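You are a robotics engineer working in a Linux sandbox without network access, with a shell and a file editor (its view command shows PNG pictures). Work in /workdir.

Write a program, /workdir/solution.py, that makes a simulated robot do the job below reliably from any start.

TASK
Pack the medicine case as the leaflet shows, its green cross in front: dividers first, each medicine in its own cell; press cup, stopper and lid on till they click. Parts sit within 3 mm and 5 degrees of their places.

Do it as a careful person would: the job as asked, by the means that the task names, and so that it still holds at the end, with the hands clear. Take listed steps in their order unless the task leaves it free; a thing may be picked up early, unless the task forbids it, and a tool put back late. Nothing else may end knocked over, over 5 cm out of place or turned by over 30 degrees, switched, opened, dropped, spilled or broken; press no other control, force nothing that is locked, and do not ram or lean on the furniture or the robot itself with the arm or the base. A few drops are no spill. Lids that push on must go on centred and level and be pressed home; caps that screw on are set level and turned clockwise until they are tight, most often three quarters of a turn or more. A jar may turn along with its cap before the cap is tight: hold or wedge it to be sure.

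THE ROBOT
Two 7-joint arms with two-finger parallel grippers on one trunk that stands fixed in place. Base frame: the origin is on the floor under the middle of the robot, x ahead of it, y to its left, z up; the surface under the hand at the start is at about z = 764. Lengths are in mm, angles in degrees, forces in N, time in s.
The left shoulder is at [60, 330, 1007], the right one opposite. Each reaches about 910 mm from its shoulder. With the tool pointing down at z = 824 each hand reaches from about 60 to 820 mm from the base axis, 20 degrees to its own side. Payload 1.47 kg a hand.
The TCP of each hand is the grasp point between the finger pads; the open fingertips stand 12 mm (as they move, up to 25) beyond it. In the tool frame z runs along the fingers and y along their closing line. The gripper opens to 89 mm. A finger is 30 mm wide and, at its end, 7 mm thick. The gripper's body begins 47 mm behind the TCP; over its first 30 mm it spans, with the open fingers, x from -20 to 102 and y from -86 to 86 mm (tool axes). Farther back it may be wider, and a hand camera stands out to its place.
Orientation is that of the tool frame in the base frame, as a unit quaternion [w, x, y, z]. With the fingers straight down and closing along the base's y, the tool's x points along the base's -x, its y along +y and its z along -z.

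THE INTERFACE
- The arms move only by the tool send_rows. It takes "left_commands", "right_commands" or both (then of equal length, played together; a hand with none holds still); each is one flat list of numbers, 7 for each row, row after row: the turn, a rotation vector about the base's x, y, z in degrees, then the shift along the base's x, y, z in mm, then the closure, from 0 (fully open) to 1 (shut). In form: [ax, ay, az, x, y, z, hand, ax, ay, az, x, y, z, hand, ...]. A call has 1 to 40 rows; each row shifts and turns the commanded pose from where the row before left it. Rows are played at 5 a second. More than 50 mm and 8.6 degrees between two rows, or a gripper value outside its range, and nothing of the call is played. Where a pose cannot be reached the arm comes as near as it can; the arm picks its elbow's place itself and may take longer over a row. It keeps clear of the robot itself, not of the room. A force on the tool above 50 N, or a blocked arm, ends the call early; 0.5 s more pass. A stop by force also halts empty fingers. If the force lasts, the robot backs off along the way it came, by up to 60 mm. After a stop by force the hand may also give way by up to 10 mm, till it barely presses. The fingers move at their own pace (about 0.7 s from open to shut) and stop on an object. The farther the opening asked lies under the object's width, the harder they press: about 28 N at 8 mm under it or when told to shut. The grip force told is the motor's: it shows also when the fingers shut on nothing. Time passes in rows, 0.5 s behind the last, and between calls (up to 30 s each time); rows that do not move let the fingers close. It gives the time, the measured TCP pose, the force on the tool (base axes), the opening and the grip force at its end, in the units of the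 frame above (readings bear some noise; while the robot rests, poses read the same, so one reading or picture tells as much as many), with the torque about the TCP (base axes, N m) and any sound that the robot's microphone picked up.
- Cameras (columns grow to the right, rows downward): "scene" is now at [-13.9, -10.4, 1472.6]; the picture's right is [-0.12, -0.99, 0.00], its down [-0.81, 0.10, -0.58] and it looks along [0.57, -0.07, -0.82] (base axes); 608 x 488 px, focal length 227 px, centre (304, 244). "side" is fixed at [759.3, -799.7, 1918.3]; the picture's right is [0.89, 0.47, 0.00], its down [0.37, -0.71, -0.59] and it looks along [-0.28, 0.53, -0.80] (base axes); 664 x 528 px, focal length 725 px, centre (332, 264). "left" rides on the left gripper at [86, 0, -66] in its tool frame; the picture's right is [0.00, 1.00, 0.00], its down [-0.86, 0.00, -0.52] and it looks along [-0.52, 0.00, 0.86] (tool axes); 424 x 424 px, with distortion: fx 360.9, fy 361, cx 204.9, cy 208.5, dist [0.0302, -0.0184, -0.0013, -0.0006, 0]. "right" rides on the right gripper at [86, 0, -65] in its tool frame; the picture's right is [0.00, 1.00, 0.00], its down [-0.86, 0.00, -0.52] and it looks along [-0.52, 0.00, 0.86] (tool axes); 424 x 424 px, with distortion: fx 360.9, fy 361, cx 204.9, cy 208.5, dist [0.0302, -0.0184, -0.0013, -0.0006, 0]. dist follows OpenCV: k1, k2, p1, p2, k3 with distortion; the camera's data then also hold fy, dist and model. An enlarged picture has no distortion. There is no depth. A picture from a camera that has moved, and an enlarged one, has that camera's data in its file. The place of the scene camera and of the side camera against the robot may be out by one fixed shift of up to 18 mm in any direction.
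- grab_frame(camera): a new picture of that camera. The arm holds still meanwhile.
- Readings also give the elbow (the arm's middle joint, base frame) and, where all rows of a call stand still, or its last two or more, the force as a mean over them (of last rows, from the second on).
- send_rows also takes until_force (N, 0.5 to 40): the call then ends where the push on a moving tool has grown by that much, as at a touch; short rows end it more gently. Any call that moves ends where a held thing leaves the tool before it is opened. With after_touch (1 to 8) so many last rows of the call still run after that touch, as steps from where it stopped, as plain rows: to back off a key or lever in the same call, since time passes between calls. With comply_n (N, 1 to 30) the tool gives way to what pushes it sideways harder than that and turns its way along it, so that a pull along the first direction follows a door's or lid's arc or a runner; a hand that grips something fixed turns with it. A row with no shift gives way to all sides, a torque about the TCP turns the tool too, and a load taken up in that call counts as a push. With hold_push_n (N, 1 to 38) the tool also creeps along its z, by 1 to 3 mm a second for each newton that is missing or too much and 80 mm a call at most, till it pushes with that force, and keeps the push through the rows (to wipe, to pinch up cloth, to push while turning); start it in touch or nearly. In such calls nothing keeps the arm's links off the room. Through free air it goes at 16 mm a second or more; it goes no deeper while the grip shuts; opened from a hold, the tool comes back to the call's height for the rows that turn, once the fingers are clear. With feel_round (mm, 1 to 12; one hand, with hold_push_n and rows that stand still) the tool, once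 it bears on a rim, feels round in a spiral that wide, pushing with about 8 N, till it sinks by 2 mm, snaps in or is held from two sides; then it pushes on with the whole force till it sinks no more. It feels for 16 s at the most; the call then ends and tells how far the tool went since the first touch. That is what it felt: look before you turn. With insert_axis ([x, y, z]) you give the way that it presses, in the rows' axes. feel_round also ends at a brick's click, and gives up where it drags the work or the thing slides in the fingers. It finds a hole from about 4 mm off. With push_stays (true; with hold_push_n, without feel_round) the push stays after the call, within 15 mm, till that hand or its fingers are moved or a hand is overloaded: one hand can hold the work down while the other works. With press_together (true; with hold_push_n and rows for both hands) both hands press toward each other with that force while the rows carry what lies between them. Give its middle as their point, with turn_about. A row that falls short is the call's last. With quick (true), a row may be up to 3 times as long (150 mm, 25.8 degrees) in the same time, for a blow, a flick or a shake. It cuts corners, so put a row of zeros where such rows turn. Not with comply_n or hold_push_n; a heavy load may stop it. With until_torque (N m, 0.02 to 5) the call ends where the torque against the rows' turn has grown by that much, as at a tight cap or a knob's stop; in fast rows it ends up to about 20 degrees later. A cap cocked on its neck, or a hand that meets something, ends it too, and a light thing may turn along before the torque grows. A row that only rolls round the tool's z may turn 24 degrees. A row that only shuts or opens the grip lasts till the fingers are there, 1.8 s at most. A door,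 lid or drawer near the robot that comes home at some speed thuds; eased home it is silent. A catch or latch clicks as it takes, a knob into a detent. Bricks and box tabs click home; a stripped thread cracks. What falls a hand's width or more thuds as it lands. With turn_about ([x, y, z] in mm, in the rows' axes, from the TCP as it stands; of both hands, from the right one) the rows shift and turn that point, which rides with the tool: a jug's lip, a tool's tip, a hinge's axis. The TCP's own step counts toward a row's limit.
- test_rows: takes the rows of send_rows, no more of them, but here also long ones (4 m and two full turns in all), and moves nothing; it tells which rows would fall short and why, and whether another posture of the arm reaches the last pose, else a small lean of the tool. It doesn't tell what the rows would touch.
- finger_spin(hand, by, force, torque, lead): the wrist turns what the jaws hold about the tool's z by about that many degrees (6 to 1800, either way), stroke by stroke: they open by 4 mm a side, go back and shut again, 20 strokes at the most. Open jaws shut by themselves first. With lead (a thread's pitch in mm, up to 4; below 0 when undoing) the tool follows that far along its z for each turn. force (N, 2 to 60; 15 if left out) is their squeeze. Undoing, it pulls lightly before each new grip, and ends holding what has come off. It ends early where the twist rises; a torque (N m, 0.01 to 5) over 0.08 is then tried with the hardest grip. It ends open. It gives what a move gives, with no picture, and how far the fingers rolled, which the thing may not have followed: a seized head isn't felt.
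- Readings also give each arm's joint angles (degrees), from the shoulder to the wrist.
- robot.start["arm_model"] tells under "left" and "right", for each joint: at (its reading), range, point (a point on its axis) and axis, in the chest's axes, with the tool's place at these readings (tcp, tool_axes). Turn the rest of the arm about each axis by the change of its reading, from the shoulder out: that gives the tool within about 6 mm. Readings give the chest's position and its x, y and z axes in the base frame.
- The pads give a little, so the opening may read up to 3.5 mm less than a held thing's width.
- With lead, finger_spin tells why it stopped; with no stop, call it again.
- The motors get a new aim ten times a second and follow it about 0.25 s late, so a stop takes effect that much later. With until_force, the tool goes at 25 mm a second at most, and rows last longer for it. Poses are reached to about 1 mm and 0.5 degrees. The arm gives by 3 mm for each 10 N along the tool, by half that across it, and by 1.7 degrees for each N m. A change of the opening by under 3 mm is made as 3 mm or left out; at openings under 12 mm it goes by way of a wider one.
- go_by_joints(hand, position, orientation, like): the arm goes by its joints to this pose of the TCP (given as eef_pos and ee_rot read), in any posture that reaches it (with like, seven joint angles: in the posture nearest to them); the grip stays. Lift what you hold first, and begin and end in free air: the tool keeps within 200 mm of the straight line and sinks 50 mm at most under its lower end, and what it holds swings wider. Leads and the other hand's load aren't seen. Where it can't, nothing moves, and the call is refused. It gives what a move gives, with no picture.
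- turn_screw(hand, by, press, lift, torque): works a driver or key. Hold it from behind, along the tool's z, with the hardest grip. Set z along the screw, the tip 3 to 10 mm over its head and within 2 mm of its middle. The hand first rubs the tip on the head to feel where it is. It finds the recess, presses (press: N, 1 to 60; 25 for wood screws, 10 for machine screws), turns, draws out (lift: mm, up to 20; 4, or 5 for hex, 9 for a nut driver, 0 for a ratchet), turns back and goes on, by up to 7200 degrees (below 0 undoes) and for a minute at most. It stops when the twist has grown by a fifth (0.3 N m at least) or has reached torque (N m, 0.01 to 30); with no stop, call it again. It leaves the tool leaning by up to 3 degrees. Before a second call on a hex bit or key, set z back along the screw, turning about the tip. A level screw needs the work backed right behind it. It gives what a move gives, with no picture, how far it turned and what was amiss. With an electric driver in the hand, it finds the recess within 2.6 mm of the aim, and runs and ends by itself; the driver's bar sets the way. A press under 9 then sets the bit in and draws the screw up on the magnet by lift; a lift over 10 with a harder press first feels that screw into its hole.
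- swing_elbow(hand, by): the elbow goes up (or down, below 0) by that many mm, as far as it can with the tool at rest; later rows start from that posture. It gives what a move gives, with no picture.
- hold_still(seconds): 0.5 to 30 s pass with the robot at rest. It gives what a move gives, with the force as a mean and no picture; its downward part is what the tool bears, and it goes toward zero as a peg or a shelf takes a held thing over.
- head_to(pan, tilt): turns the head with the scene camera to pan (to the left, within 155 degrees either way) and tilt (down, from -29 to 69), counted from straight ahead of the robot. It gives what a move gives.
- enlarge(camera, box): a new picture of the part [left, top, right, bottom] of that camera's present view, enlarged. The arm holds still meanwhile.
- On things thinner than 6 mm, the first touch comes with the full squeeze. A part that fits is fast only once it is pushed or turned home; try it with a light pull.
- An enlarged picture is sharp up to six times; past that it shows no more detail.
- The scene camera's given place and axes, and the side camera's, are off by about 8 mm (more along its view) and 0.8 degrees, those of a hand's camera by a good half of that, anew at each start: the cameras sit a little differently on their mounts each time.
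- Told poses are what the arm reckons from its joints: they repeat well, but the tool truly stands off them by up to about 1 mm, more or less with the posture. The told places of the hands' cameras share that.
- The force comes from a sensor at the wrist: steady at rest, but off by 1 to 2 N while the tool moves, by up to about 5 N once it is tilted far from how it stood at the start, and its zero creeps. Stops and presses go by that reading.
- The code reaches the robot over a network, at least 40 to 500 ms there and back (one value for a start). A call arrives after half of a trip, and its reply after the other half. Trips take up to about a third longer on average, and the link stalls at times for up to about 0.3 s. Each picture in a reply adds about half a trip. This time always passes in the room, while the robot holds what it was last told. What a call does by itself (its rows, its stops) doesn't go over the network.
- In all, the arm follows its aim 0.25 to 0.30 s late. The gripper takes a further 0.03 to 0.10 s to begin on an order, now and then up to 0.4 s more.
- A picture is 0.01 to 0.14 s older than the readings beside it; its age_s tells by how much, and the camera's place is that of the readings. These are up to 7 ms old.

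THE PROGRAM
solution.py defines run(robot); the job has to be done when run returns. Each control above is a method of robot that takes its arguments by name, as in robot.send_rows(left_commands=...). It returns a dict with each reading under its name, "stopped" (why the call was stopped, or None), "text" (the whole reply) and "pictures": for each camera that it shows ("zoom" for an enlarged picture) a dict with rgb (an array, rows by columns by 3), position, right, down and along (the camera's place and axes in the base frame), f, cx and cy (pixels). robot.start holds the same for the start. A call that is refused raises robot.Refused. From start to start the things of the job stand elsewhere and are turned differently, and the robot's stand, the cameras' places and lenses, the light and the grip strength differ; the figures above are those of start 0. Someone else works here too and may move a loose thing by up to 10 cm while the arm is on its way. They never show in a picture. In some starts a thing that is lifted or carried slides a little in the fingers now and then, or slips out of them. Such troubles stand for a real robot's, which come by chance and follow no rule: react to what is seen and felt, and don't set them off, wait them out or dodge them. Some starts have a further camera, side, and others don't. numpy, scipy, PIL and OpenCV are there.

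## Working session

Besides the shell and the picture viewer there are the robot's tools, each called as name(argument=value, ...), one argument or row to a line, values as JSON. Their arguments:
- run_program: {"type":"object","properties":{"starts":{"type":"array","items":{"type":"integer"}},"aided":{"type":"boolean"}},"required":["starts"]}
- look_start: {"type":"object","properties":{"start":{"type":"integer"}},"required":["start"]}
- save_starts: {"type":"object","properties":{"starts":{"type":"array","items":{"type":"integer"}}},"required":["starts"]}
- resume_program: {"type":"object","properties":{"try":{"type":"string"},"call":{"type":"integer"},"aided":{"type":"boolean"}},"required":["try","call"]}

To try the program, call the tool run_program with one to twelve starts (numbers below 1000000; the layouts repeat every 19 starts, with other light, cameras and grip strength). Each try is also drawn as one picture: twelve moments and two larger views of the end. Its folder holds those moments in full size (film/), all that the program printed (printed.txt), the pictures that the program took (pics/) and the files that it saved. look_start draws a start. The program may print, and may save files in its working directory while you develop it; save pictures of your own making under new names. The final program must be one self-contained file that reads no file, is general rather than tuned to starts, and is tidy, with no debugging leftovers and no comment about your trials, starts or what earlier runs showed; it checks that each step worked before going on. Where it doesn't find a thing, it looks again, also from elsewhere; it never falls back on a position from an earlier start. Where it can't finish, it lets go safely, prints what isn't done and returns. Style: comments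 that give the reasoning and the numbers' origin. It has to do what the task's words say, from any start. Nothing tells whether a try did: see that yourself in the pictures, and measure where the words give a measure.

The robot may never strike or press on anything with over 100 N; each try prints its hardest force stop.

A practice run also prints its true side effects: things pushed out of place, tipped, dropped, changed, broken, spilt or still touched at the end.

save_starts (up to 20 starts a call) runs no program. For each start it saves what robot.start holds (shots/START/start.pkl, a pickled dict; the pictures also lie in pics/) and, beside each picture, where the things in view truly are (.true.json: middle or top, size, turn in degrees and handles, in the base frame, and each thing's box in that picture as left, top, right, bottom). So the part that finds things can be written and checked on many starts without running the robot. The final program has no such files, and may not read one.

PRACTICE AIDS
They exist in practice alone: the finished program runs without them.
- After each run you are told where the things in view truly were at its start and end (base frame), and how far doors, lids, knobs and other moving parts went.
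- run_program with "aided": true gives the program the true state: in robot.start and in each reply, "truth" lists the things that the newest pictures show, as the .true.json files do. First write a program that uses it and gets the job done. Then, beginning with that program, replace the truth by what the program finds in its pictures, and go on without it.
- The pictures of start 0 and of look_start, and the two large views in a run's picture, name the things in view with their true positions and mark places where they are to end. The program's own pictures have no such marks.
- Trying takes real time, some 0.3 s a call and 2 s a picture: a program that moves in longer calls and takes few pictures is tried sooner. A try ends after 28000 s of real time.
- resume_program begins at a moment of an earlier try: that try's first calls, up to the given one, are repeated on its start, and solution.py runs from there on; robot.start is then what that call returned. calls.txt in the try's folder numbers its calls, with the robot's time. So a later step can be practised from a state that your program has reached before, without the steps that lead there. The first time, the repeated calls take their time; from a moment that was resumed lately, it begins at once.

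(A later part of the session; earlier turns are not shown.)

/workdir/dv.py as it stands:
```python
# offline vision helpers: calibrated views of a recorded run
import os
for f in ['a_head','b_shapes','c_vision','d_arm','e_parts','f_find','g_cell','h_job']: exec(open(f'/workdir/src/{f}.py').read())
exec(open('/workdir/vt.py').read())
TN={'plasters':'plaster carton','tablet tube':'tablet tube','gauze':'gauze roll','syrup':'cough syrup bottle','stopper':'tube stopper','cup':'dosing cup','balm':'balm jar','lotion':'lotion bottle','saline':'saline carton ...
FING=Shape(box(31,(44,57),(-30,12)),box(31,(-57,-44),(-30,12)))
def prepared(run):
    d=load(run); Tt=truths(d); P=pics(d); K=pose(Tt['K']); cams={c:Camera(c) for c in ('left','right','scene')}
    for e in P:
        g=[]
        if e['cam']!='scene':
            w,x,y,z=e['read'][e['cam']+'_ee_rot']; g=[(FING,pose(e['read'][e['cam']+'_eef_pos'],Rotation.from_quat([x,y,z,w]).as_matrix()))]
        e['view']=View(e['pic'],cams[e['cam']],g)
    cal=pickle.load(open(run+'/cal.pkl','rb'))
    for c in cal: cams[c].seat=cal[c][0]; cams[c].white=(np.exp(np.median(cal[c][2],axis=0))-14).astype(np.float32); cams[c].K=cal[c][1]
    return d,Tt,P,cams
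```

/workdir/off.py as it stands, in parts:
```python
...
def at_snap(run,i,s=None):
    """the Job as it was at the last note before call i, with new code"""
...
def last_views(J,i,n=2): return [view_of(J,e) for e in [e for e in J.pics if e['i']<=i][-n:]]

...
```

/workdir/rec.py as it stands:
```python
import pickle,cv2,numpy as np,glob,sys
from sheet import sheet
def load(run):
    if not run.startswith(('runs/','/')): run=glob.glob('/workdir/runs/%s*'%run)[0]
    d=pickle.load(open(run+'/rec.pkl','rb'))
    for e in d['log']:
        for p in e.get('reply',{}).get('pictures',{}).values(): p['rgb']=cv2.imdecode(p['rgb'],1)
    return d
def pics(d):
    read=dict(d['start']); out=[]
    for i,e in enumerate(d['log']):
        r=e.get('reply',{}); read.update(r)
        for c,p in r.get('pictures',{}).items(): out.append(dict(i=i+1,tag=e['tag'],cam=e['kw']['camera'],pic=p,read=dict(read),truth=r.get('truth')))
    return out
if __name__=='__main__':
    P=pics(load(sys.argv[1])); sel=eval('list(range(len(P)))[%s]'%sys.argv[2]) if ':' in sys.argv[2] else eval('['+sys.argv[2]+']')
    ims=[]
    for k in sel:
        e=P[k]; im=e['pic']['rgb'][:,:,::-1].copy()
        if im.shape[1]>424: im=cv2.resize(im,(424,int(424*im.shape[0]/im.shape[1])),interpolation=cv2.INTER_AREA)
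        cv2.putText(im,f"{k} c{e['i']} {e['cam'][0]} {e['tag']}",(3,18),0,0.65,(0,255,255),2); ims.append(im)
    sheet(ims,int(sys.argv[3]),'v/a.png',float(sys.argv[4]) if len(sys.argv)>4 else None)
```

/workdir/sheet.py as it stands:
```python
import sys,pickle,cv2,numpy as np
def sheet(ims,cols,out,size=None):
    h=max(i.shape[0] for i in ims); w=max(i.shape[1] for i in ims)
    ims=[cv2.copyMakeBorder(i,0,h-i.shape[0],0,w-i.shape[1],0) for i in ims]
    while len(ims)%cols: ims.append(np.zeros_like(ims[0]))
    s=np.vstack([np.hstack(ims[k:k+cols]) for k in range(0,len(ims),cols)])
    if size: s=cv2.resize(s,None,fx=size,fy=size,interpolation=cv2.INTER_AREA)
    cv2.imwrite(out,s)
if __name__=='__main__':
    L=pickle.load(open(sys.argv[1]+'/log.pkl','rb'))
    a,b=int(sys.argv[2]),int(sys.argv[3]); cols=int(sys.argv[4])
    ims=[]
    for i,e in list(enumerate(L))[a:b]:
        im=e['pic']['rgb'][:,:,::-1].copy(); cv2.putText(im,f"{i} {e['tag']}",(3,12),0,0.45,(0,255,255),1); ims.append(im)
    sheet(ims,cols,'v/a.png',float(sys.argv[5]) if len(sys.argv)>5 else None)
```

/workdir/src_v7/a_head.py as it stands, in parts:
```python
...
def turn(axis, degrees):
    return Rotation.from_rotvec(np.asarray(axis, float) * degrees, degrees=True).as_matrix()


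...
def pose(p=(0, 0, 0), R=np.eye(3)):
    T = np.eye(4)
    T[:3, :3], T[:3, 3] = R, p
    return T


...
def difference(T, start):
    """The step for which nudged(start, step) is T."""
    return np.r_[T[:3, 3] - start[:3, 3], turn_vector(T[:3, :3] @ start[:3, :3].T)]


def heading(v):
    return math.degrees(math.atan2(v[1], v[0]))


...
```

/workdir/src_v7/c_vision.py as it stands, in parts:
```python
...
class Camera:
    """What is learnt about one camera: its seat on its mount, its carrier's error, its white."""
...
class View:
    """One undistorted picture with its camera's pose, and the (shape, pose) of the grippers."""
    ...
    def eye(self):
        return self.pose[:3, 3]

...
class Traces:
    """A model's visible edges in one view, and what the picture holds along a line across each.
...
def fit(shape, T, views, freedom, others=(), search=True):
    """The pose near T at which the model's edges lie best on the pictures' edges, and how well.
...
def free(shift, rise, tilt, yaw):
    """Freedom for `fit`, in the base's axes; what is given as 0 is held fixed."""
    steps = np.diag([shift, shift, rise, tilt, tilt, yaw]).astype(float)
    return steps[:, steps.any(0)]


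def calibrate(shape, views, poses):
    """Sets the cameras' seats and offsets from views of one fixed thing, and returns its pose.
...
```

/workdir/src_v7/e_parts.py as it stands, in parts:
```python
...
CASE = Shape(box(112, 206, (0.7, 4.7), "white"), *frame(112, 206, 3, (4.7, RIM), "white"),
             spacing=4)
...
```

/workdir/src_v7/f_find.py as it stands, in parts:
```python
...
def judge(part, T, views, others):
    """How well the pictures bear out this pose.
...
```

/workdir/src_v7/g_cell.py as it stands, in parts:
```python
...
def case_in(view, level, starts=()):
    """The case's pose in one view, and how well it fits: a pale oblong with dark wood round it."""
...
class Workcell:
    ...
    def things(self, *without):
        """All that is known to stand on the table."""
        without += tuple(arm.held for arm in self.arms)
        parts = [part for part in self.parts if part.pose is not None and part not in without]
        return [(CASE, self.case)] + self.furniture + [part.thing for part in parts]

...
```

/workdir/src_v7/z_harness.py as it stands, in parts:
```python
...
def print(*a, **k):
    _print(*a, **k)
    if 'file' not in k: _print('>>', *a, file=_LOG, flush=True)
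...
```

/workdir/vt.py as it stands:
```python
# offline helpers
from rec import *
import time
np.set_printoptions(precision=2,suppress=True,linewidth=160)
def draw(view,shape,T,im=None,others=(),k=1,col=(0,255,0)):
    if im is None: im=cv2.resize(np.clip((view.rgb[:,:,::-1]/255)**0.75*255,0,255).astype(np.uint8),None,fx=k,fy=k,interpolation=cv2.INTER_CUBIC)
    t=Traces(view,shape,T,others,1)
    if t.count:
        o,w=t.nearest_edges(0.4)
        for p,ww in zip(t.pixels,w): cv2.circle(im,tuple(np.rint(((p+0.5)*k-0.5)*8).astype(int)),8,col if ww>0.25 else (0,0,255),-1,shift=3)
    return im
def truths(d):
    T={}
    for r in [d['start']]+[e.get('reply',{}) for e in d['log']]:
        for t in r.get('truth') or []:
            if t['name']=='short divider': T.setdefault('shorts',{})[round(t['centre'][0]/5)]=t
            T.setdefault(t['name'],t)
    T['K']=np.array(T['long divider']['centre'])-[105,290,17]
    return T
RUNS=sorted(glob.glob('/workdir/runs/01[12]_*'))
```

View /workdir/v/a.png

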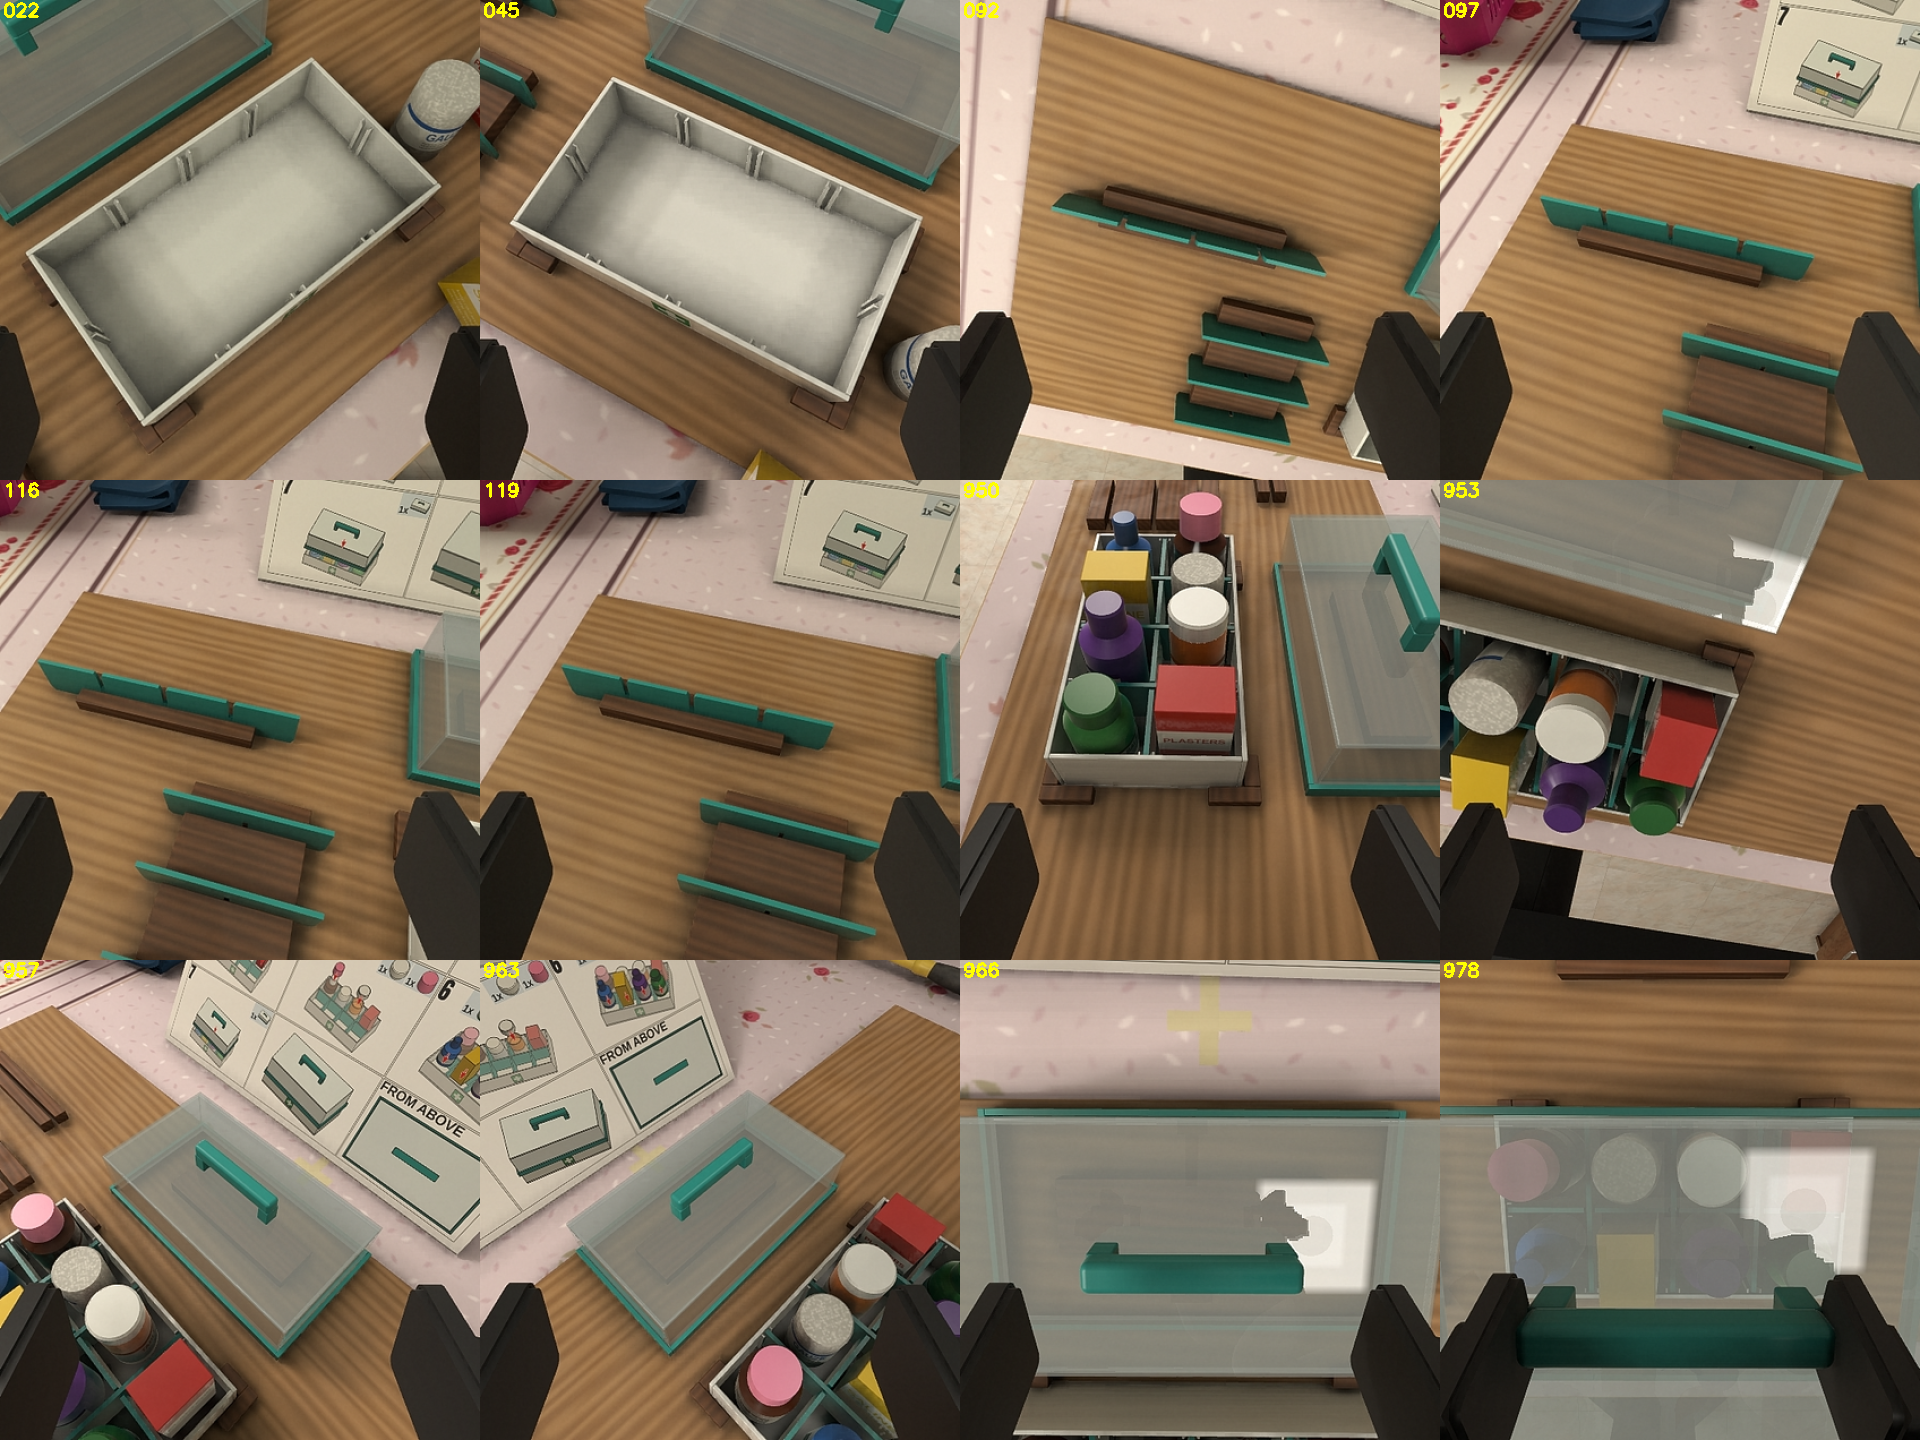

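```bash
cd /workdir; cat off.py; cat runs/024_start147/pics/022_zoom.json
```

```text
# offline: a Job without a robot
exec(open('/workdir/dv.py').read())
import json
class NoRobot:
    Refused=KeyError
def blank(k):
    r=NoRobot(); r.start=pickle.load(open(f'/workdir/shots/{k}/start.pkl','rb')); J=Job(r); J.front=np.eye(4)
    T={}; shorts={}
    for f in glob.glob(f'/workdir/shots/{k}/**/*.true.json',recursive=True):
        j=json.load(open(f)); j=j['things'] if isinstance(j,dict) and 'things' in j else j
        for t in j:
            T[t['name']]=t
    K=np.array(T['long divider']['centre'])-[105,290,17]; J.case=pose(K); J.T=T
    J.furniture=[(LEAFLET,pose(K+[360,0,-8]))]
    for p in J.parts:
        if 'short' in p.name: p.pose=pose(K+[-60+45*(int(p.name[-1])-1),210,0])
        elif p.name=='lid': p.pose=pose(K+[155,0,0])
        elif TN[p.name] in T:
            t=T[TN[p.name]]; R=turn(Z,t['yaw']+90)
            if t.get('tilt',0)>60: R=turn(Z,t['yaw'])@turn(Y,90)
            p.pose=pose(np.array(t['centre'])-R@p.shape.middle,R)
        if p.pose is not None: p.last_seen=apply(p.pose,p.shape.middle)
    for a in J.arms:
        a.aim=J.parked(a); J.link.readings[a.name+'_joint angles']=a.posture(a.aim)
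    return J
def fill(J,name):
    for p in J.parts:
        if p.name==name: return p
        p.pose=J.goal(p); p.packed=True
def show(J,p,pl):
    if pl is None: return 'NONE'
    kind='hand over' if pl.goal is None else 'direct' if np.allclose(pl.goal,J.goal(p)) else 'stand' if tilt(pl.goal)<5 else 'lay'
    return '%s %s cost %.1f w%.0f z%.0f lean %.0f'%(kind,pl.arm.name,pl.cost,pl.hold.width,pl.hold.point[2],angle_between(pl.take.tool[:3,2],-Z))
def at_snap(run,i,s=None):
    """the Job as it was at the last note before call i, with new code"""
    d=load(run) if isinstance(run,str) else run; r=NoRobot(); r.start=d['start']; J=Job(r); s=s or [s for s in d['snaps'] if s['i']<=i][-1]
    J.case,J.front=s['case'],s['front']; J.furniture=[(LEAFLET if k==0 else Shape(*map(Solid,pts)),T) for k,(pts,T) in enumerate(s['furniture']) if k==0 or isinstance(pts,list)]
    P={p.name:p for p in J.parts}
    for n in ('stopper','cup'):
        if s['parts'][n][1]: P[n].base.join(P[n])
    for n,v in s['parts'].items(): P[n].pose,P[n].packed,P[n].clicked,P[n].last_seen,P[n].ruled_out=v
    for n,v in s.get('more',{}).items(): P[n].sure,P[n].hunches,P[n].tried,P[n].fell,P[n].borne=v
    if 'more' not in s:
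        K=[q for q in d['snaps'] if q['tag'].startswith('stock')][0]['case']
        J.furniture+=[(rack(14.5,140),K@pose([105,290,0]))]+[(rack(22.5,80),K@pose([x,210,0])) for x in (-60,-15,30)]
    for a,v in zip(J.arms,s['arms']):
        a.camera.seat,a.camera.offset,a.camera.white,a.aim,a.asked,h,hold,a.in_hand=v; a.held=P.get(h); a.hold=hold and Hold(*hold)
    for e in d['log'][:i]: J.link.readings.update(e.get('reply',{}))
    J.P=P; J.d=d; J.pics=[e for e in pics(d) if e['cam']!='scene']; return J
def view_of(J,e):
    g=[]
    for a in J.arms:
        n=a.name; w,x,y,z=e['read'][n+'_ee_rot']; g.append((gripper(round(e['read'][n+'_gripper_width']))[n!=e['cam']],a.camera.offset@pose(e['read'][n+'_eef_pos'],Rotation.from_quat([x,y,z,w]).as_matrix())))
    return View(e['pic'],J.arms[e['cam']=='right'].camera,g)
def last_views(J,i,n=2): return [view_of(J,e) for e in [e for e in J.pics if e['i']<=i][-n:]]

def true_of(J,part,i,near=None,n=2):
    E=[e for e in J.pics if e['i']<=i][-n:]
    C=[t for e in E for t in e['truth'] or [] if t['name']==TN.get(part.name,'short divider')]
    return min(C,key=lambda t:np.linalg.norm(np.array(t['centre'])-near)) if C and near is not None else (C[-1] if C else None)
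{"position": [506.5, 21.4, 1072.0], "right": [-0.6143, -0.7891, -0.0011], "down": [-0.747, 0.5819, -0.3216], "along": [0.2544, -0.1967, -0.9469], "f": 434.9, "cx": 203.3, "cy": 207.3, "age_s": 0.018}
```

```bash
cd /workdir; cat dv.py | head -30; cat > t81.py <<'EOF'
exec(open('/workdir/off.py').read())
import sys
run='runs/024_start147'
def pic(n):
    j=json.load(open(f'{run}/pics/{n:03d}_zoom.json')); j['rgb']=cv2.imread(f'{run}/pics/{n:03d}_zoom.png')[:,:,::-1].copy(); return j
head=View(pic(10),Camera('scene')); T,e=case_in(head,772); print('head',T[:3,3],e); case=pose(T[:3,3],turn(Z,heading(T[:3,0])))
V=[];P=[];cams=[]
for name,ns in (('left',(14,17,22,25,28,31)),('right',(37,40,45,49,52,54))):
    c=Camera(name); poses=[]; cams.append(c)
    for n in ns:
        v=View(pic(n),c); T,e=case_in(v,772,poses+[case]); print(n,T[:3,3],difference(T,np.eye(4))[3:],round(e,2))
        if e>0.66: poses.append(T); V.append(v); P.append(T)
K=calibrate(CASE,V,P); print(K[:3,3],heading(K[:3,0]))
for c in cams: print(difference(c.seat,np.eye(4)),c.offset[:3,3])
for v in V:
    T,e=fit(CASE,K,[v],free(2,3,1,1)); print(difference(T,K),round(e,2))
EOF
OMP_NUM_THREADS=1 python3 t81.py
```

```text
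# offline vision helpers: calibrated views of a recorded run
import os
for f in ['a_head','b_shapes','c_vision','d_arm','e_parts','f_find','g_cell','h_job']: exec(open(f'/workdir/src/{f}.py').read())
exec(open('/workdir/vt.py').read())
TN={'plasters':'plaster carton','tablet tube':'tablet tube','gauze':'gauze roll','syrup':'cough syrup bottle','stopper':'tube stopper','cup':'dosing cup','balm':'balm jar','lotion':'lotion bottle','saline':'saline carton','eye drops':'eye drop bottle','lid':'case lid','long divider':'long divider'}
FING=Shape(box(31,(44,57),(-30,12)),box(31,(-57,-44),(-30,12)))
def prepared(run):
    d=load(run); Tt=truths(d); P=pics(d); K=pose(Tt['K']); cams={c:Camera(c) for c in ('left','right','scene')}
    for e in P:
        g=[]
        if e['cam']!='scene':
            w,x,y,z=e['read'][e['cam']+'_ee_rot']; g=[(FING,pose(e['read'][e['cam']+'_eef_pos'],Rotation.from_quat([x,y,z,w]).as_matrix()))]
        e['view']=View(e['pic'],cams[e['cam']],g)
    cal=pickle.load(open(run+'/cal.pkl','rb'))
    for c in cal: cams[c].seat=cal[c][0]; cams[c].white=(np.exp(np.median(cal[c][2],axis=0))-14).astype(np.float32); cams[c].K=cal[c][1]
    return d,Tt,P,cams
head [571.42 -67.94 781.34] 0.6473764366081823
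14 [579.23 -36.07 772.75] [-0.33  0.64 -0.01] 0.73
17 [583.35 -37.9  773.43] [-0.08  0.21  0.07] 0.85
22 [579.99 -41.   776.31] [-0.31 -0.29  0.17] 0.79
25 [583.69 -41.9  774.76] [-0.11 -0.5   0.27] 0.77
28 [580.28 -43.59 773.95] [-0.19 -0.74  0.22] 0.78
31 [576.52 -40.86 773.27] [-0.47 -0.18  0.11] 0.79
37 [579.2  -37.77 770.77] [ 0.35 -0.49 -0.32] 0.74
40 [576.53 -39.84 771.07] [ 0.11  0.56 -0.21] 0.81
45 [578.36 -43.   770.  ] [-0.04  0.29 -0.32] 0.77
49 [577.76 -42.05 770.87] [-0.27  0.25 -0.27] 0.86
52 [580.6  -41.91 770.62] [-0.35 -0.18 -0.31] 0.79
54 [581.31 -39.65 770.77] [-0.04 -0.21 -0.3 ] 0.82
[579.9  -40.34 769.93] -0.11438465317930929
[-1.25  2.    5.42 -0.02  0.26  0.35] [-0.56 -0.08  0.32]
[-1.28 -0.38 -0.    0.3   0.   -0.19] [ 0.56  0.08 -0.32]
[-0.09 -0.25 -0.05 -0.17  0.64 -0.05] 0.71
[-0.09 -0.18 -0.46 -0.27  0.05 -0.04] 0.85
[-0.77 -0.69  0.91 -0.29 -0.15 -0.13] 0.79
[ 0.64  0.06  0.21 -0.25 -0.22  0.1 ] 0.76
[ 0.98 -0.   -0.27  0.07 -0.38  0.07] 0.78
[ 0.3  -0.2  -0.27  0.03 -0.13  0.03] 0.79
[ 0.27  0.49 -0.65  0.14 -0.41 -0.04] 0.74
[-0.57  0.03  0.11  0.04  0.35  0.08] 0.81
[ 0.18 -0.58  0.41  0.16  0.04 -0.02] 0.77
[-0.38  0.42  0.26  0.01  0.03  0.04] 0.85
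[-0.4   0.18 -0.17  0.05 -0.03 -0.02] 0.79
[-0.12 -0.07 -0.34  0.05  0.16 -0.01] 0.82
```

run_program(
  starts=[147,148],
  aided=true,
)

```text
start 147: the program ran to its end; ended at 1749 s after 860 calls; force stops 0; side effects: none; picture: runs/025_start147/film.png
truly, at the start (base frame, mm): long divider middle [685.0, 250.0, 789.0], turned -90.0 degrees; short divider middle [520.0, 170.0, 789.0], turned -90.0 degrees; short divider middle [565.0, 170.0, 789.0], turned -90.0 degrees; short divider middle [610.0, 170.0, 789.0], turned -90.0 degrees; cough syrup bottle middle [476.0, -283.0, 809.0], turned 140.0 degrees; gauze roll middle [562.0, -179.0, 803.0], turned -110.0 degrees; tablet tube middle [591.0, -419.0, 801.0], turned 121.0 degrees; plaster carton middle [552.0, -238.0, 804.0], turned 80.0 degrees; eye drop bottle middle [424.0, -352.0, 781.0], turned 86.0 degrees; saline carton middle [453.0, -130.0, 801.0], turned -97.0 degrees; lotion bottle middle [472.0, -436.0, 810.0], turned -106.0 degrees; balm jar middle [549.0, -347.0, 802.0], turned 60.0 degrees; dosing cup middle [808.0, -290.0, 779.0], turned -132.0 degrees; tube stopper middle [765.0, -190.0, 782.0], turned 21.0 degrees; case lid middle [735.0, -40.0, 814.0], turned -90.0 degrees; medicine case middle [580.0, -40.0, 792.0], turned -90.0 degrees
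truly, at the end (base frame, mm): long divider middle [586.0, -31.0, 793.0], turned -90.0 degrees; short divider middle [585.0, -31.0, 793.0], turned 180.0 degrees; short divider middle [586.0, 20.0, 793.0], turned 179.0 degrees; short divider middle [586.0, -82.0, 793.0], turned 180.0 degrees; cough syrup bottle middle [612.0, 46.0, 813.0], turned 81.0 degrees; gauze roll middle [613.0, -5.0, 807.0], turned -171.0 degrees; tablet tube middle [613.0, -56.0, 805.0], turned 46.0 degrees; plaster carton middle [612.0, -107.0, 808.0], turned 91.0 degrees; eye drop bottle middle [560.0, 45.0, 809.0], turned -124.0 degrees; saline carton middle [560.0, -6.0, 808.0], turned -89.0 degrees; lotion bottle middle [559.0, -57.0, 814.0], turned -99.0 degrees; balm jar middle [559.0, -107.0, 806.0], turned 76.0 degrees; dosing cup middle [612.0, 46.0, 843.0], turned -146.0 degrees; tube stopper middle [613.0, -56.0, 836.0], turned 50.0 degrees; case lid middle [586.0, -31.0, 847.0], turned -90.0 degrees
truly, parts that move: right tool box catch turns from 0 (shut) to 100 (open) degrees: 0 at the start, 0 to 0 on the way, 0 at the end
The case is packed and shut.
wall 3829 s, cpu 361 s, 860 calls, 241 pictures

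start 148: the program ran to its end; ended at 1311 s after 691 calls; force stops 0; side effects: none; picture: runs/025_start148/film.png
truly, at the start (base frame, mm): long divider middle [735.0, 350.0, 789.0], turned -90.0 degrees; short divider middle [570.0, 270.0, 789.0], turned -90.0 degrees; short divider middle [615.0, 270.0, 789.0], turned -90.0 degrees; short divider middle [660.0, 270.0, 789.0], turned -90.0 degrees; cough syrup bottle middle [528.0, -244.0, 809.0], turned -99.0 degrees; gauze roll middle [620.0, -159.0, 803.0], turned 104.0 degrees; tablet tube middle [706.0, -231.0, 801.0], turned -178.0 degrees; plaster carton middle [678.0, -125.0, 804.0], turned -21.0 degrees; eye drop bottle middle [527.0, -344.0, 805.0], turned -152.0 degrees; saline carton middle [678.0, -339.0, 804.0], turned 165.0 degrees; lotion bottle middle [610.0, -244.0, 810.0], turned -30.0 degrees; balm jar middle [529.0, -150.0, 802.0], turned -174.0 degrees; dosing cup middle [840.0, -112.0, 782.0], turned -12.0 degrees; tube stopper middle [798.0, -166.0, 782.0], turned 30.0 degrees; case lid middle [785.0, 60.0, 814.0], turned -90.0 degrees; yellow t-shirt middle [612.0, -750.0, 786.0], its own corners (two of the hem, then the upper outer ends) [[561.0, -773.0, 767.0], [616.0, -744.0, 766.0], [644.0, -812.0, 765.0], [568.0, -635.0, 765.0]], the middle of its top edge [657.0, -715.0, 766.0], 22% lying open
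truly, at the end (base frame, mm): long divider middle [631.0, 59.0, 793.0], turned -90.0 degrees; short divider middle [631.0, 110.0, 793.0], turned -180.0 degrees; short divider middle [631.0, 59.0, 793.0], turned 180.0 degrees; short divider middle [631.0, 9.0, 793.0], turned 180.0 degrees; cough syrup bottle middle [659.0, 137.0, 813.0], turned -14.0 degrees; gauze roll middle [658.0, 85.0, 807.0], turned 164.0 degrees; tablet tube middle [659.0, 34.0, 805.0], turned -92.0 degrees; plaster carton middle [658.0, -15.0, 808.0], turned -90.0 degrees; eye drop bottle middle [604.0, 136.0, 809.0], turned -82.0 degrees; saline carton middle [604.0, 85.0, 808.0], turned -91.0 degrees; lotion bottle middle [604.0, 35.0, 814.0], turned -23.0 degrees; balm jar middle [604.0, -17.0, 806.0], turned -172.0 degrees; dosing cup middle [659.0, 137.0, 843.0], turned 3.0 degrees; tube stopper middle [659.0, 34.0, 836.0], turned 85.0 degrees; case lid middle [631.0, 59.0, 847.0], turned -90.0 degrees
truly, parts that move: right tool box catch turns from 0 (shut) to 100 (open) degrees: 0 at the start, 0 to 0 on the way, 0 at the end
lid: the left arm stopped: stopped in row 1 (left hand): the held thing left the tool; the commanded pose is now the measured one
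The case is packed and shut.
wall 2790 s, cpu 205 s, 691 calls, 179 pictures
```

```bash
cd /workdir; grep -v -E "^c[0-9]+ t[0-9]+ (press|calib)" runs/025_start147/log.txt | cut -c1-170 | head -150
```

```text
c69 t123 stock lid at [735.1 -40.5 770.1] tilt 0.0 e0.61 c0.76 s1.8
c69 t123 stock long divider at [686.5 249.8 768.4] tilt 1.0 e0.69 c0.48 s2.3
c69 t123 stock short divider 1 at [609.  175.1 775.3] tilt 2.9 e0.74 c0.74 s2.7
c69 t123 stock short divider 2 at [520.1 170.7 769.6] tilt 0.0 e0.71 c0.41 s2.2
c69 t123 stock short divider 3 at [560.2 198.3 773.9] tilt 11.3 e0.67 c0.49 s2.8
c69 t123 stock lotion at [ 472.3 -435.9  770.4] tilt 0.0 e0.64 c0.66 s2.6
c69 t123 stock plasters at [ 552.  -237.7  770.6] tilt 0.0 e0.67 c0.73 s4.7
c69 t123 stock saline at [ 460.8 -130.4  767.1] tilt 16.1 e0.75 c0.73 s2.1
c69 t123 stock syrup at [ 476.2 -282.6  770.5] tilt 0.0 e0.65 c0.59 s3.4
c69 t123 stock eye drops at [ 457.2 -352.8  779.9] tilt 90.3 e0.69 c0.69 s3.7
c69 t123 stock balm at [ 548.9 -346.6  769.7] tilt 0.0 e0.53 c0.61 s4.2
c69 t123 stock tablet tube at [ 591.1 -418.8  769.8] tilt 0.0 e0.64 c0.52 s5.2
c69 t123 stock cup at [ 804.8 -289.8  767.8] tilt 23.8 e0.68 c0.82 s3.0
c69 t123 stock gauze at [ 561.9 -178.6  771. ] tilt 0.0 e0.54 c0.68 s3.8
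c69 t123 stock stopper at [ 764.  -190.4  773. ] tilt 0.0 e0.65 c0.84 s3.5
c77 t166 measure long divider at [683.1 250.6 764.9] tilt 0.0 e0.75 c0.64 s1.3 True
c77 t166 way up long divider 0.0 9.2
c77 t166 off long divider [103.3 290.9  -8.8] 0.2
c87 t196 stock long divider at [685.2 200.3 768.5] tilt 0.0 e0.69 c0.38 s1.0
c93 t206 measure long divider at [683.2 199.8 765.7] tilt 0.0 e0.60 c0.48 s1.7 True
c93 t206 way up long divider 0.0 9.2
c99 t216 measure long divider at [683.  199.9 765.4] tilt 0.0 e0.61 c0.40 s1.4 True
c99 t216 way up long divider 0.0 9.3
c99 t216 stock short divider 2 at [517.1 170.7 765.7] tilt 0.0 e0.70 c0.67 s0.8
c99 t216 off long divider [103.2 240.2  -8.3] 0.2
c107 t245 stock long divider at [684.8 199.8 767.6] tilt 0.0 e0.65 c0.39 s0.9
c113 t255 measure long divider at [682.8 200.  765.5] tilt 0.0 e0.59 c0.49 s1.7 True
c113 t255 way up long divider 0.0 9.2
c119 t265 measure long divider at [683.  235.6 765.5] tilt 0.0 e0.52 c0.54 s1.3 True
c119 t265 way up long divider 0.0 9.0
c119 t265 off long divider [103.2 275.9  -8.2] 0.2
c127 t296 stock long divider at [685.2 250.9 765.8] tilt 0.0 e0.62 c0.51 s0.6
c133 t307 measure long divider at [684.  254.4 764.7] tilt 0.0 e0.73 c0.62 s1.2 True
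c133 t307 way up long divider 0.0 9.2
c139 t317 measure long divider at [684.  254.8 765. ] tilt 0.0 e0.75 c0.65 s1.3 True
c139 t317 way up long divider 0.0 9.4
c139 t317 off long divider [104.2 295.1  -8.7] 0.3
c147 t343 stock long divider at [684.8 257.4 772.6] tilt 4.9 e0.85 c0.52 s1.0
c153 t354 measure long divider at [685.1 257.  764.7] tilt 0.0 e0.74 c0.66 s1.1 True
c153 t354 way up long divider 0.0 9.2
c159 t363 measure long divider at [685.1 257.1 764.7] tilt 0.0 e0.73 c0.64 s1.3 True
c159 t363 way up long divider 0.0 9.4
c159 t363 off long divider [105.2 297.3  -9.1] 0.2
c167 t390 stock long divider at [685.4 253.6 770.8] tilt 3.4 e0.86 c0.40 s1.0
c173 t399 measure long divider at [684.8 254.5 764.8] tilt 0.0 e0.73 c0.67 s1.2 True
c173 t399 way up long divider 0.0 9.2
c179 t409 measure long divider at [684.3 254.4 764.9] tilt 0.0 e0.73 c0.65 s1.3 True
c179 t409 way up long divider 0.0 9.3
c179 t409 off long divider [104.5 294.7  -8.8] 0.2
c188 t440 stock long divider at [693.2 266.6 769.9] tilt 0.0 e0.77 c0.49 s1.0
c195 t455 measure long divider at [693.4 268.3 771.1] tilt 0.0 e0.69 c0.59 s2.0 True
c195 t455 way up long divider 0.0 9.1
c195 t455 stock short divider 1 at [617.6 179.9 770.3] tilt 0.0 e0.80 c0.62 s1.7
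c195 t455 stock short divider 2 at [572.3 179.7 769.6] tilt 0.0 e0.79 c0.44 s0.6
c202 t475 measure long divider at [693.3 268.4 771.3] tilt 0.0 e0.69 c0.61 s2.0 True
c202 t475 way up long divider 0.0 9.2
c202 t475 off long divider [113.5 308.7  -2.4] 0.5
c202 t475 plan long divider left 0.7 3 True False 0
c204 t484 hover long divider at [691.7 271.  771.9] tilt 0.0 e0.86 c0.41 s0.6
c207 t490 closed long divider False 2.8 25.5 [-0.1 -0.1 -0.2 -0.  -0.2  0. ]
c214 t503 held long divider at [579.2 -42.6 834.1] tilt 0.5 e0.78 c0.67 s1.0 [-1.9 -0.6 -0.   0.   0.7  0. ]
c217 t506 held long divider at [579.6 -40.5 814.9] tilt 0.1 e0.72 c0.67 s1.2 [-0.1 -1.2 -1.  -0.   0.1 -0. ]
c219 t511 down long divider 36.4 [-0.3  0.5 -0.1] [-0.1 -1.3 36.4 -0.  -0.2 -0.1]
c220 t514 down long divider 21.1 [0.2 0.1 0.4] [ 0.7  1.3 21.1 -0.5 -0.2  0. ]
c221 t515 down long divider 21.6 [0.2 0.  0.5] [ 0.5 -0.1 21.6 -0.1  0.2  0. ]
c226 t520 inspect long divider at [580.9 -41.3 777.7] tilt 0.0 e0.49 c0.35 s1.1
c226 t520 off long divider [ 1. -1.  4.] 0.3
c233 t541 measure long divider at [582.4 -41.4 790.4] tilt 2.4 e0.44 c0.48 s1.8 False
c233 t541 stock stopper at [ 769.4 -182.9  768.8] tilt 0.0 e0.59 c0.72 s0.7
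c235 t551 stock long divider at [ 568.4 -111.7  763.4] tilt 10.8 e0.62 c0.46 s0.7
c241 t564 measure long divider at [575.7 -98.9 797.7] tilt 0.0 e0.38 c0.47 s1.5 False
c241 t564 stock plasters at [ 555.3 -229.1  770.4] tilt 0.0 e0.64 c0.76 s1.8
c253 t607 stock long divider at [583.2 -40.4 798.5] tilt 7.0 e0.52 c0.48 s3.3
c262 t635 measure long divider at [581.4 -44.3 793.1] tilt 11.3 e0.80 c0.65 s1.8 True
c262 t635 way up long divider 11.3 9.4
c262 t635 off long divider [-4.5 -8.4 18.6] 11.2
c262 t635 plan long divider right 1.0 3 True False 1
c264 t643 hover long divider at [581.3 -43.1 793. ] tilt 11.3 e0.85 c0.31 s0.7
c267 t649 closed long divider False 2.8 25.4 [-0.1 -0.4 -0.  -0.1  0.2 -0.1]
c273 t658 held long divider at [585.5 -31.5 835.7] tilt 0.3 e0.73 c0.61 s1.0 [-1.6  0.7 -1.1 -0.   0.  -0. ]
c276 t661 held long divider at [585.6 -32.5 815.5] tilt 0.3 e0.78 c0.64 s1.2 [-0.2  0.7 -1.   0.  -0.   0. ]
c278 t668 down long divider 2.4 [0.  0.3 0.8] [-0.4  0.5  2.4 -0.1 -0.1 -0.3]
c283 t674 inspect long divider at [586.2 -31.9 776.4] tilt 0.4 e0.80 c0.48 s0.9
c283 t674 off long divider [0.2 0.8 2.2] 0.4
c290 t688 measure short divider 1 at [616.9 178.8 769.6] tilt 0.0 e0.84 c0.65 s1.4 True
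c290 t688 way up short divider 1 0.0 9.2
c290 t688 stock short divider 2 at [528.  179.9 768.5] tilt 2.2 e0.66 c0.66 s2.0
c290 t688 stock short divider 3 at [571.8 179.3 769.2] tilt 0.0 e0.85 c0.58 s1.6
c290 t688 off short divider 1 [ 31.4 262.1  -4.7] 89.9
c290 t688 plan short divider 1 left 1.1 3 True False 0
c292 t699 hover short divider 1 at [616.4 178.8 769.6] tilt 0.0 e0.93 c0.71 s0.8
c295 t705 closed short divider 1 False 2.8 25.3 [-0.3 -0.1 -0.2 -0.1 -0.1  0. ]
c302 t716 held short divider 1 at [585.7 -83.4 819.8] tilt 0.7 e0.75 c0.79 s1.4 [ 0.4 -0.5 14.9  0.  -0.8 -0. ]
c305 t722 held short divider 1 at [585.9 -82.9 814.6] tilt 0.3 e0.80 c0.83 s1.4 [ 0.1 -0.2 -0.  -0.   0.1  0. ]
c307 t726 down short divider 1 31.7 [0.1 0.  0.5] [-0.  -0.5 31.7  0.1 -0.3 -0.3]
c308 t728 down short divider 1 31.3 [0.2 0.  0. ] [-0.   0.3 31.3  0.  -0.1  0. ]
c311 t729 held short divider 1 at [585.7 -82.7 814.2] tilt 0.1 e0.80 c0.81 s1.4 [ 0.1 -0.3 -0.3  0.  -0.1 -0. ]
c313 t736 down short divider 1 0.6 [0.6 0.3 1. ] [0.2 0.8 0.6 0.  0.  0.3]
c318 t741 inspect short divider 1 at [583.  -82.1 773.9] tilt 0.0 e0.80 c0.84 s1.4
c318 t741 off short divider 1 [-2.   0.4 -0.1] 0.1
c323 t752 measure short divider 2 at [526.7 179.8 769.8] tilt 0.0 e0.82 c0.62 s1.4 True
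c323 t752 way up short divider 2 0.0 9.1
c323 t752 off short divider 2 [-59.1 211.4  -4.1] 89.7
c323 t752 plan short divider 2 left 1.3 3 True False 0
c325 t760 hover short divider 2 at [525.9 179.7 769.9] tilt 0.0 e0.93 c0.70 s0.8
c328 t766 closed short divider 2 False 2.8 24.8 [-0.   0.2  0.1  0.   0.   0. ]
c335 t776 held short divider 2 at [584.7 -32.  834.1] tilt 4.9 e0.78 c0.80 s1.3 [-1.2  0.7  0.7 -0.  -4.7  0. ]
c338 t781 held short divider 2 at [585.1 -32.8 814.6] tilt 0.1 e0.83 c0.78 s1.2 [-0.   0.5  0.3 -0.   0.   0. ]
c340 t789 down short divider 2 0.3 [0.3 0.9 0.5] [-0.3  0.4  0.3  0.3 -0.1  0.5]
c345 t794 inspect short divider 2 at [583.1 -31.9 773.9] tilt 0.0 e0.83 c0.78 s1.3
c345 t794 off short divider 2 [-1.8  0.9 -0.2] 0.1
c352 t807 measure short divider 3 at [570.4 180.2 767.4] tilt 0.0 e0.83 c0.65 s1.3 True
c352 t807 way up short divider 3 0.0 9.1
c352 t807 off short divider 3 [-15.3 162.2  -6.7] 89.8
c352 t807 plan short divider 3 left 2.4 3 True False 0
c356 t818 hover short divider 3 at [570.8 178.1 767.4] tilt 0.0 e0.90 c0.68 s0.7
c359 t824 closed short divider 3 False 3.2 24.3 [ 0.3  0.1  0.2 -0.1 -0.2  0.3]
c367 t835 held short divider 3 at [584.8  17.4 837.5] tilt 0.8 e0.81 c0.71 s1.0 [-0.9  0.8 -3.1  0.  -0.8  0. ]
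c370 t841 held short divider 3 at [584.4  19.2 814.3] tilt 0.2 e0.85 c0.69 s0.9 [-0.1  0.5  0.1 -0.  -0.   0. ]
c372 t849 down short divider 3 0.0 [0.2 0.1 0.9] [-0.1  0.1  0.   0.   0.4 -0. ]
c377 t854 inspect short divider 3 at [587.   19.3 774. ] tilt 0.0 e0.87 c0.81 s1.4
c377 t854 off short divider 3 [ 2.5 -0.3  0.4] 0.4
c383 t865 measure plasters at [ 555.  -229.3  770.3] tilt 0.0 e0.66 c0.57 s2.0 True
c383 t865 way up plasters 0.0 11.0
c383 t865 off plasters [ -55.4 -121.9   -3.6] 9.3
c383 t865 plan plasters right 0.6 42 True False 0
c385 t872 hover plasters at [ 555.3 -228.5  768.9] tilt 0.0 e0.77 c0.55 s1.0
c388 t878 closed plasters False 41.5 8.7 [ 0.   0.4 -0.2 -0.  -0.2 -0.1]
c396 t890 held plasters at [ 610.4 -108.3  833.9] tilt 0.9 e0.56 c0.61 s1.8 [ 0.4 -0.3  0.2  0.5  0.2  1. ]
c399 t893 held plasters at [ 609.9 -107.7  813.5] tilt 0.3 e0.54 c0.59 s1.8 [ 0.1  0.2 -0.5  0.1 -0.   0.5]
c401 t900 down plasters 1.2 [0.2 0.  0.7] [ 0.3  0.2  1.2  0.2  0.1 -0.1]
c406 t905 inspect plasters at [ 610.4 -107.5  773.8] tilt 0.0 e0.57 c0.59 s1.6
c406 t905 off plasters [0.2 0.7 0. ] 2.8
c413 t916 measure tablet tube at [ 593.  -411.2  771. ] tilt 0.0 e0.69 c0.65 s2.0 True
c413 t916 way up tablet tube 0.0 10.2
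c413 t916 off tablet tube [ -17.9 -353.7   -2.7] 0.1
c413 t916 plan tablet tube right 1.4 36 True False 0
c416 t924 hover tablet tube at [ 593.1 -410.5  771. ] tilt 0.0 e0.74 c0.75 s1.0
c419 t931 closed tablet tube False 36.5 16.5 [-0.1 -0.2 -0.2  0.   0.2 -0.1]
c424 t940 held tablet tube at [612.7 -58.2 862.7] tilt 0.8 e0.54 c0.78 s1.9 [ 1.4 -1.2  1.   0.6 -0.2 -0.2]
c427 t944 held tablet tube at [610.7 -55.7 813.8] tilt 0.2 e0.51 c0.76 s1.9 [-1.6 -0.3 -0.8 -0.1 -0.1  0.1]
c429 t952 down tablet tube 0.1 [-0.4  0.3  1.2] [0.7 0.2 0.1 0.1 0.2 0. ]
c434 t957 inspect tablet tube at [611.2 -57.4 773.8] tilt 0.0 e0.47 c0.64 s1.6
c434 t957 off tablet tube [ 0.6  0.3 -0.1] 0.1
c440 t967 measure gauze at [ 565.9 -171.2  770.7] tilt 0.0 e0.61 c0.56 s2.0 True
c440 t967 way up gauze 0.0 9.9
c440 t967 off gauze [ -45.4 -164.3   -3.1] 0.1
c440 t967 plan gauze right 0.2 36 True False 0
c445 t977 hover gauze at [ 565.4 -170.6  770.9] tilt 0.0 e0.61 c0.74 s1.0
c448 t983 closed gauze False 36.0 10.8 [-0.2  0.4  0.2  0.  -0.2 -0.1]
```

```bash
cd /workdir; cat vt.py | head -60; cat > t82.py <<'EOF'
exec(open('/workdir/off.py').read())
from sheet import sheet
J=at_snap('runs/025_start147',77); p=J.P['long divider']
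print('case',J.case[:3,3]); 
for s,T in J.furniture: print(T[:3,3],heading(T[:3,0]))
for a in J.arms: print(difference(a.camera.seat,np.eye(4)),a.camera.offset[:3,3])
V=last_views(J,77); ims=[]
others=J.things(p)
def draw(v,shape,T,others):
    im=cv2.resize(v.rgb.astype(np.uint8),None,fx=2,fy=2,interpolation=cv2.INTER_CUBIC)[:,:,::-1].copy()
    t=Traces(v,shape,T,others,1)
    for q in t.pixels: cv2.circle(im,tuple(int(x) for x in q*2+1),1,(0,0,255),-1)
    return im
for v in V: ims.append(draw(v,p.shape,p.pose,others))
true=pose([685,250,772])
for v in V:
    T,e=fit(p.shape,true,[v],free(2,0,0,1),others); print('single',T[:3,3],e,v.eye)
T,e=fit(p.shape,true,V,free(2,2,0,1),others); print(T[:3,3],judge(p,T,V,others)[1:],judge(p,p.pose,V,others)[1:])
for v in V: ims.append(draw(v,p.shape,T,others))
sheet(ims,2,'v/a.png')
EOF
OMP_NUM_THREADS=1 python3 t82.py
```

```text
# offline helpers
from rec import *
import time
np.set_printoptions(precision=2,suppress=True,linewidth=160)
def draw(view,shape,T,im=None,others=(),k=1,col=(0,255,0)):
    if im is None: im=cv2.resize(np.clip((view.rgb[:,:,::-1]/255)**0.75*255,0,255).astype(np.uint8),None,fx=k,fy=k,interpolation=cv2.INTER_CUBIC)
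    t=Traces(view,shape,T,others,1)
    if t.count:
        o,w=t.nearest_edges(0.4)
        for p,ww in zip(t.pixels,w): cv2.circle(im,tuple(np.rint(((p+0.5)*k-0.5)*8).astype(int)),8,col if ww>0.25 else (0,0,255),-1,shift=3)
    return im
def truths(d):
    T={}
    for r in [d['start']]+[e.get('reply',{}) for e in d['log']]:
        for t in r.get('truth') or []:
            if t['name']=='short divider': T.setdefault('shorts',{})[round(t['centre'][0]/5)]=t
            T.setdefault(t['name'],t)
    T['K']=np.array(T['long divider']['centre'])-[105,290,17]
    return T
RUNS=sorted(glob.glob('/workdir/runs/01[12]_*'))
case [579.83 -40.34 769.71]
[962.22   7.72 761.71] -1.5068433967262016
[685.74 250.   769.71] -0.1438005434509078
[610.26 171.23 769.71] -0.012565574728603224
[520.18 170.65 769.71] -0.23275355856753915
[565.38 170.56 769.71] -0.05805043922277208
[-1.56  1.94  5.58 -0.01  0.32  0.44] [-0.66 -0.07  0.28]
[-1.17 -0.47  0.23  0.3  -0.03 -0.12] [ 0.66  0.07 -0.28]
single [685.95 250.82 772.  ] 0.7507946102771648 [ 794.08  281.84 1069.24]
single [681.67 250.12 772.  ] 0.499154235096884 [ 522.51  208.59 1041.14]
[684.48 250.81 768.21] (0.597695588709392, 0.5867069363594055, 1.5744917392730713) (0.7496681389914419, 0.6415957808494568, 1.3287708759307861)
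```

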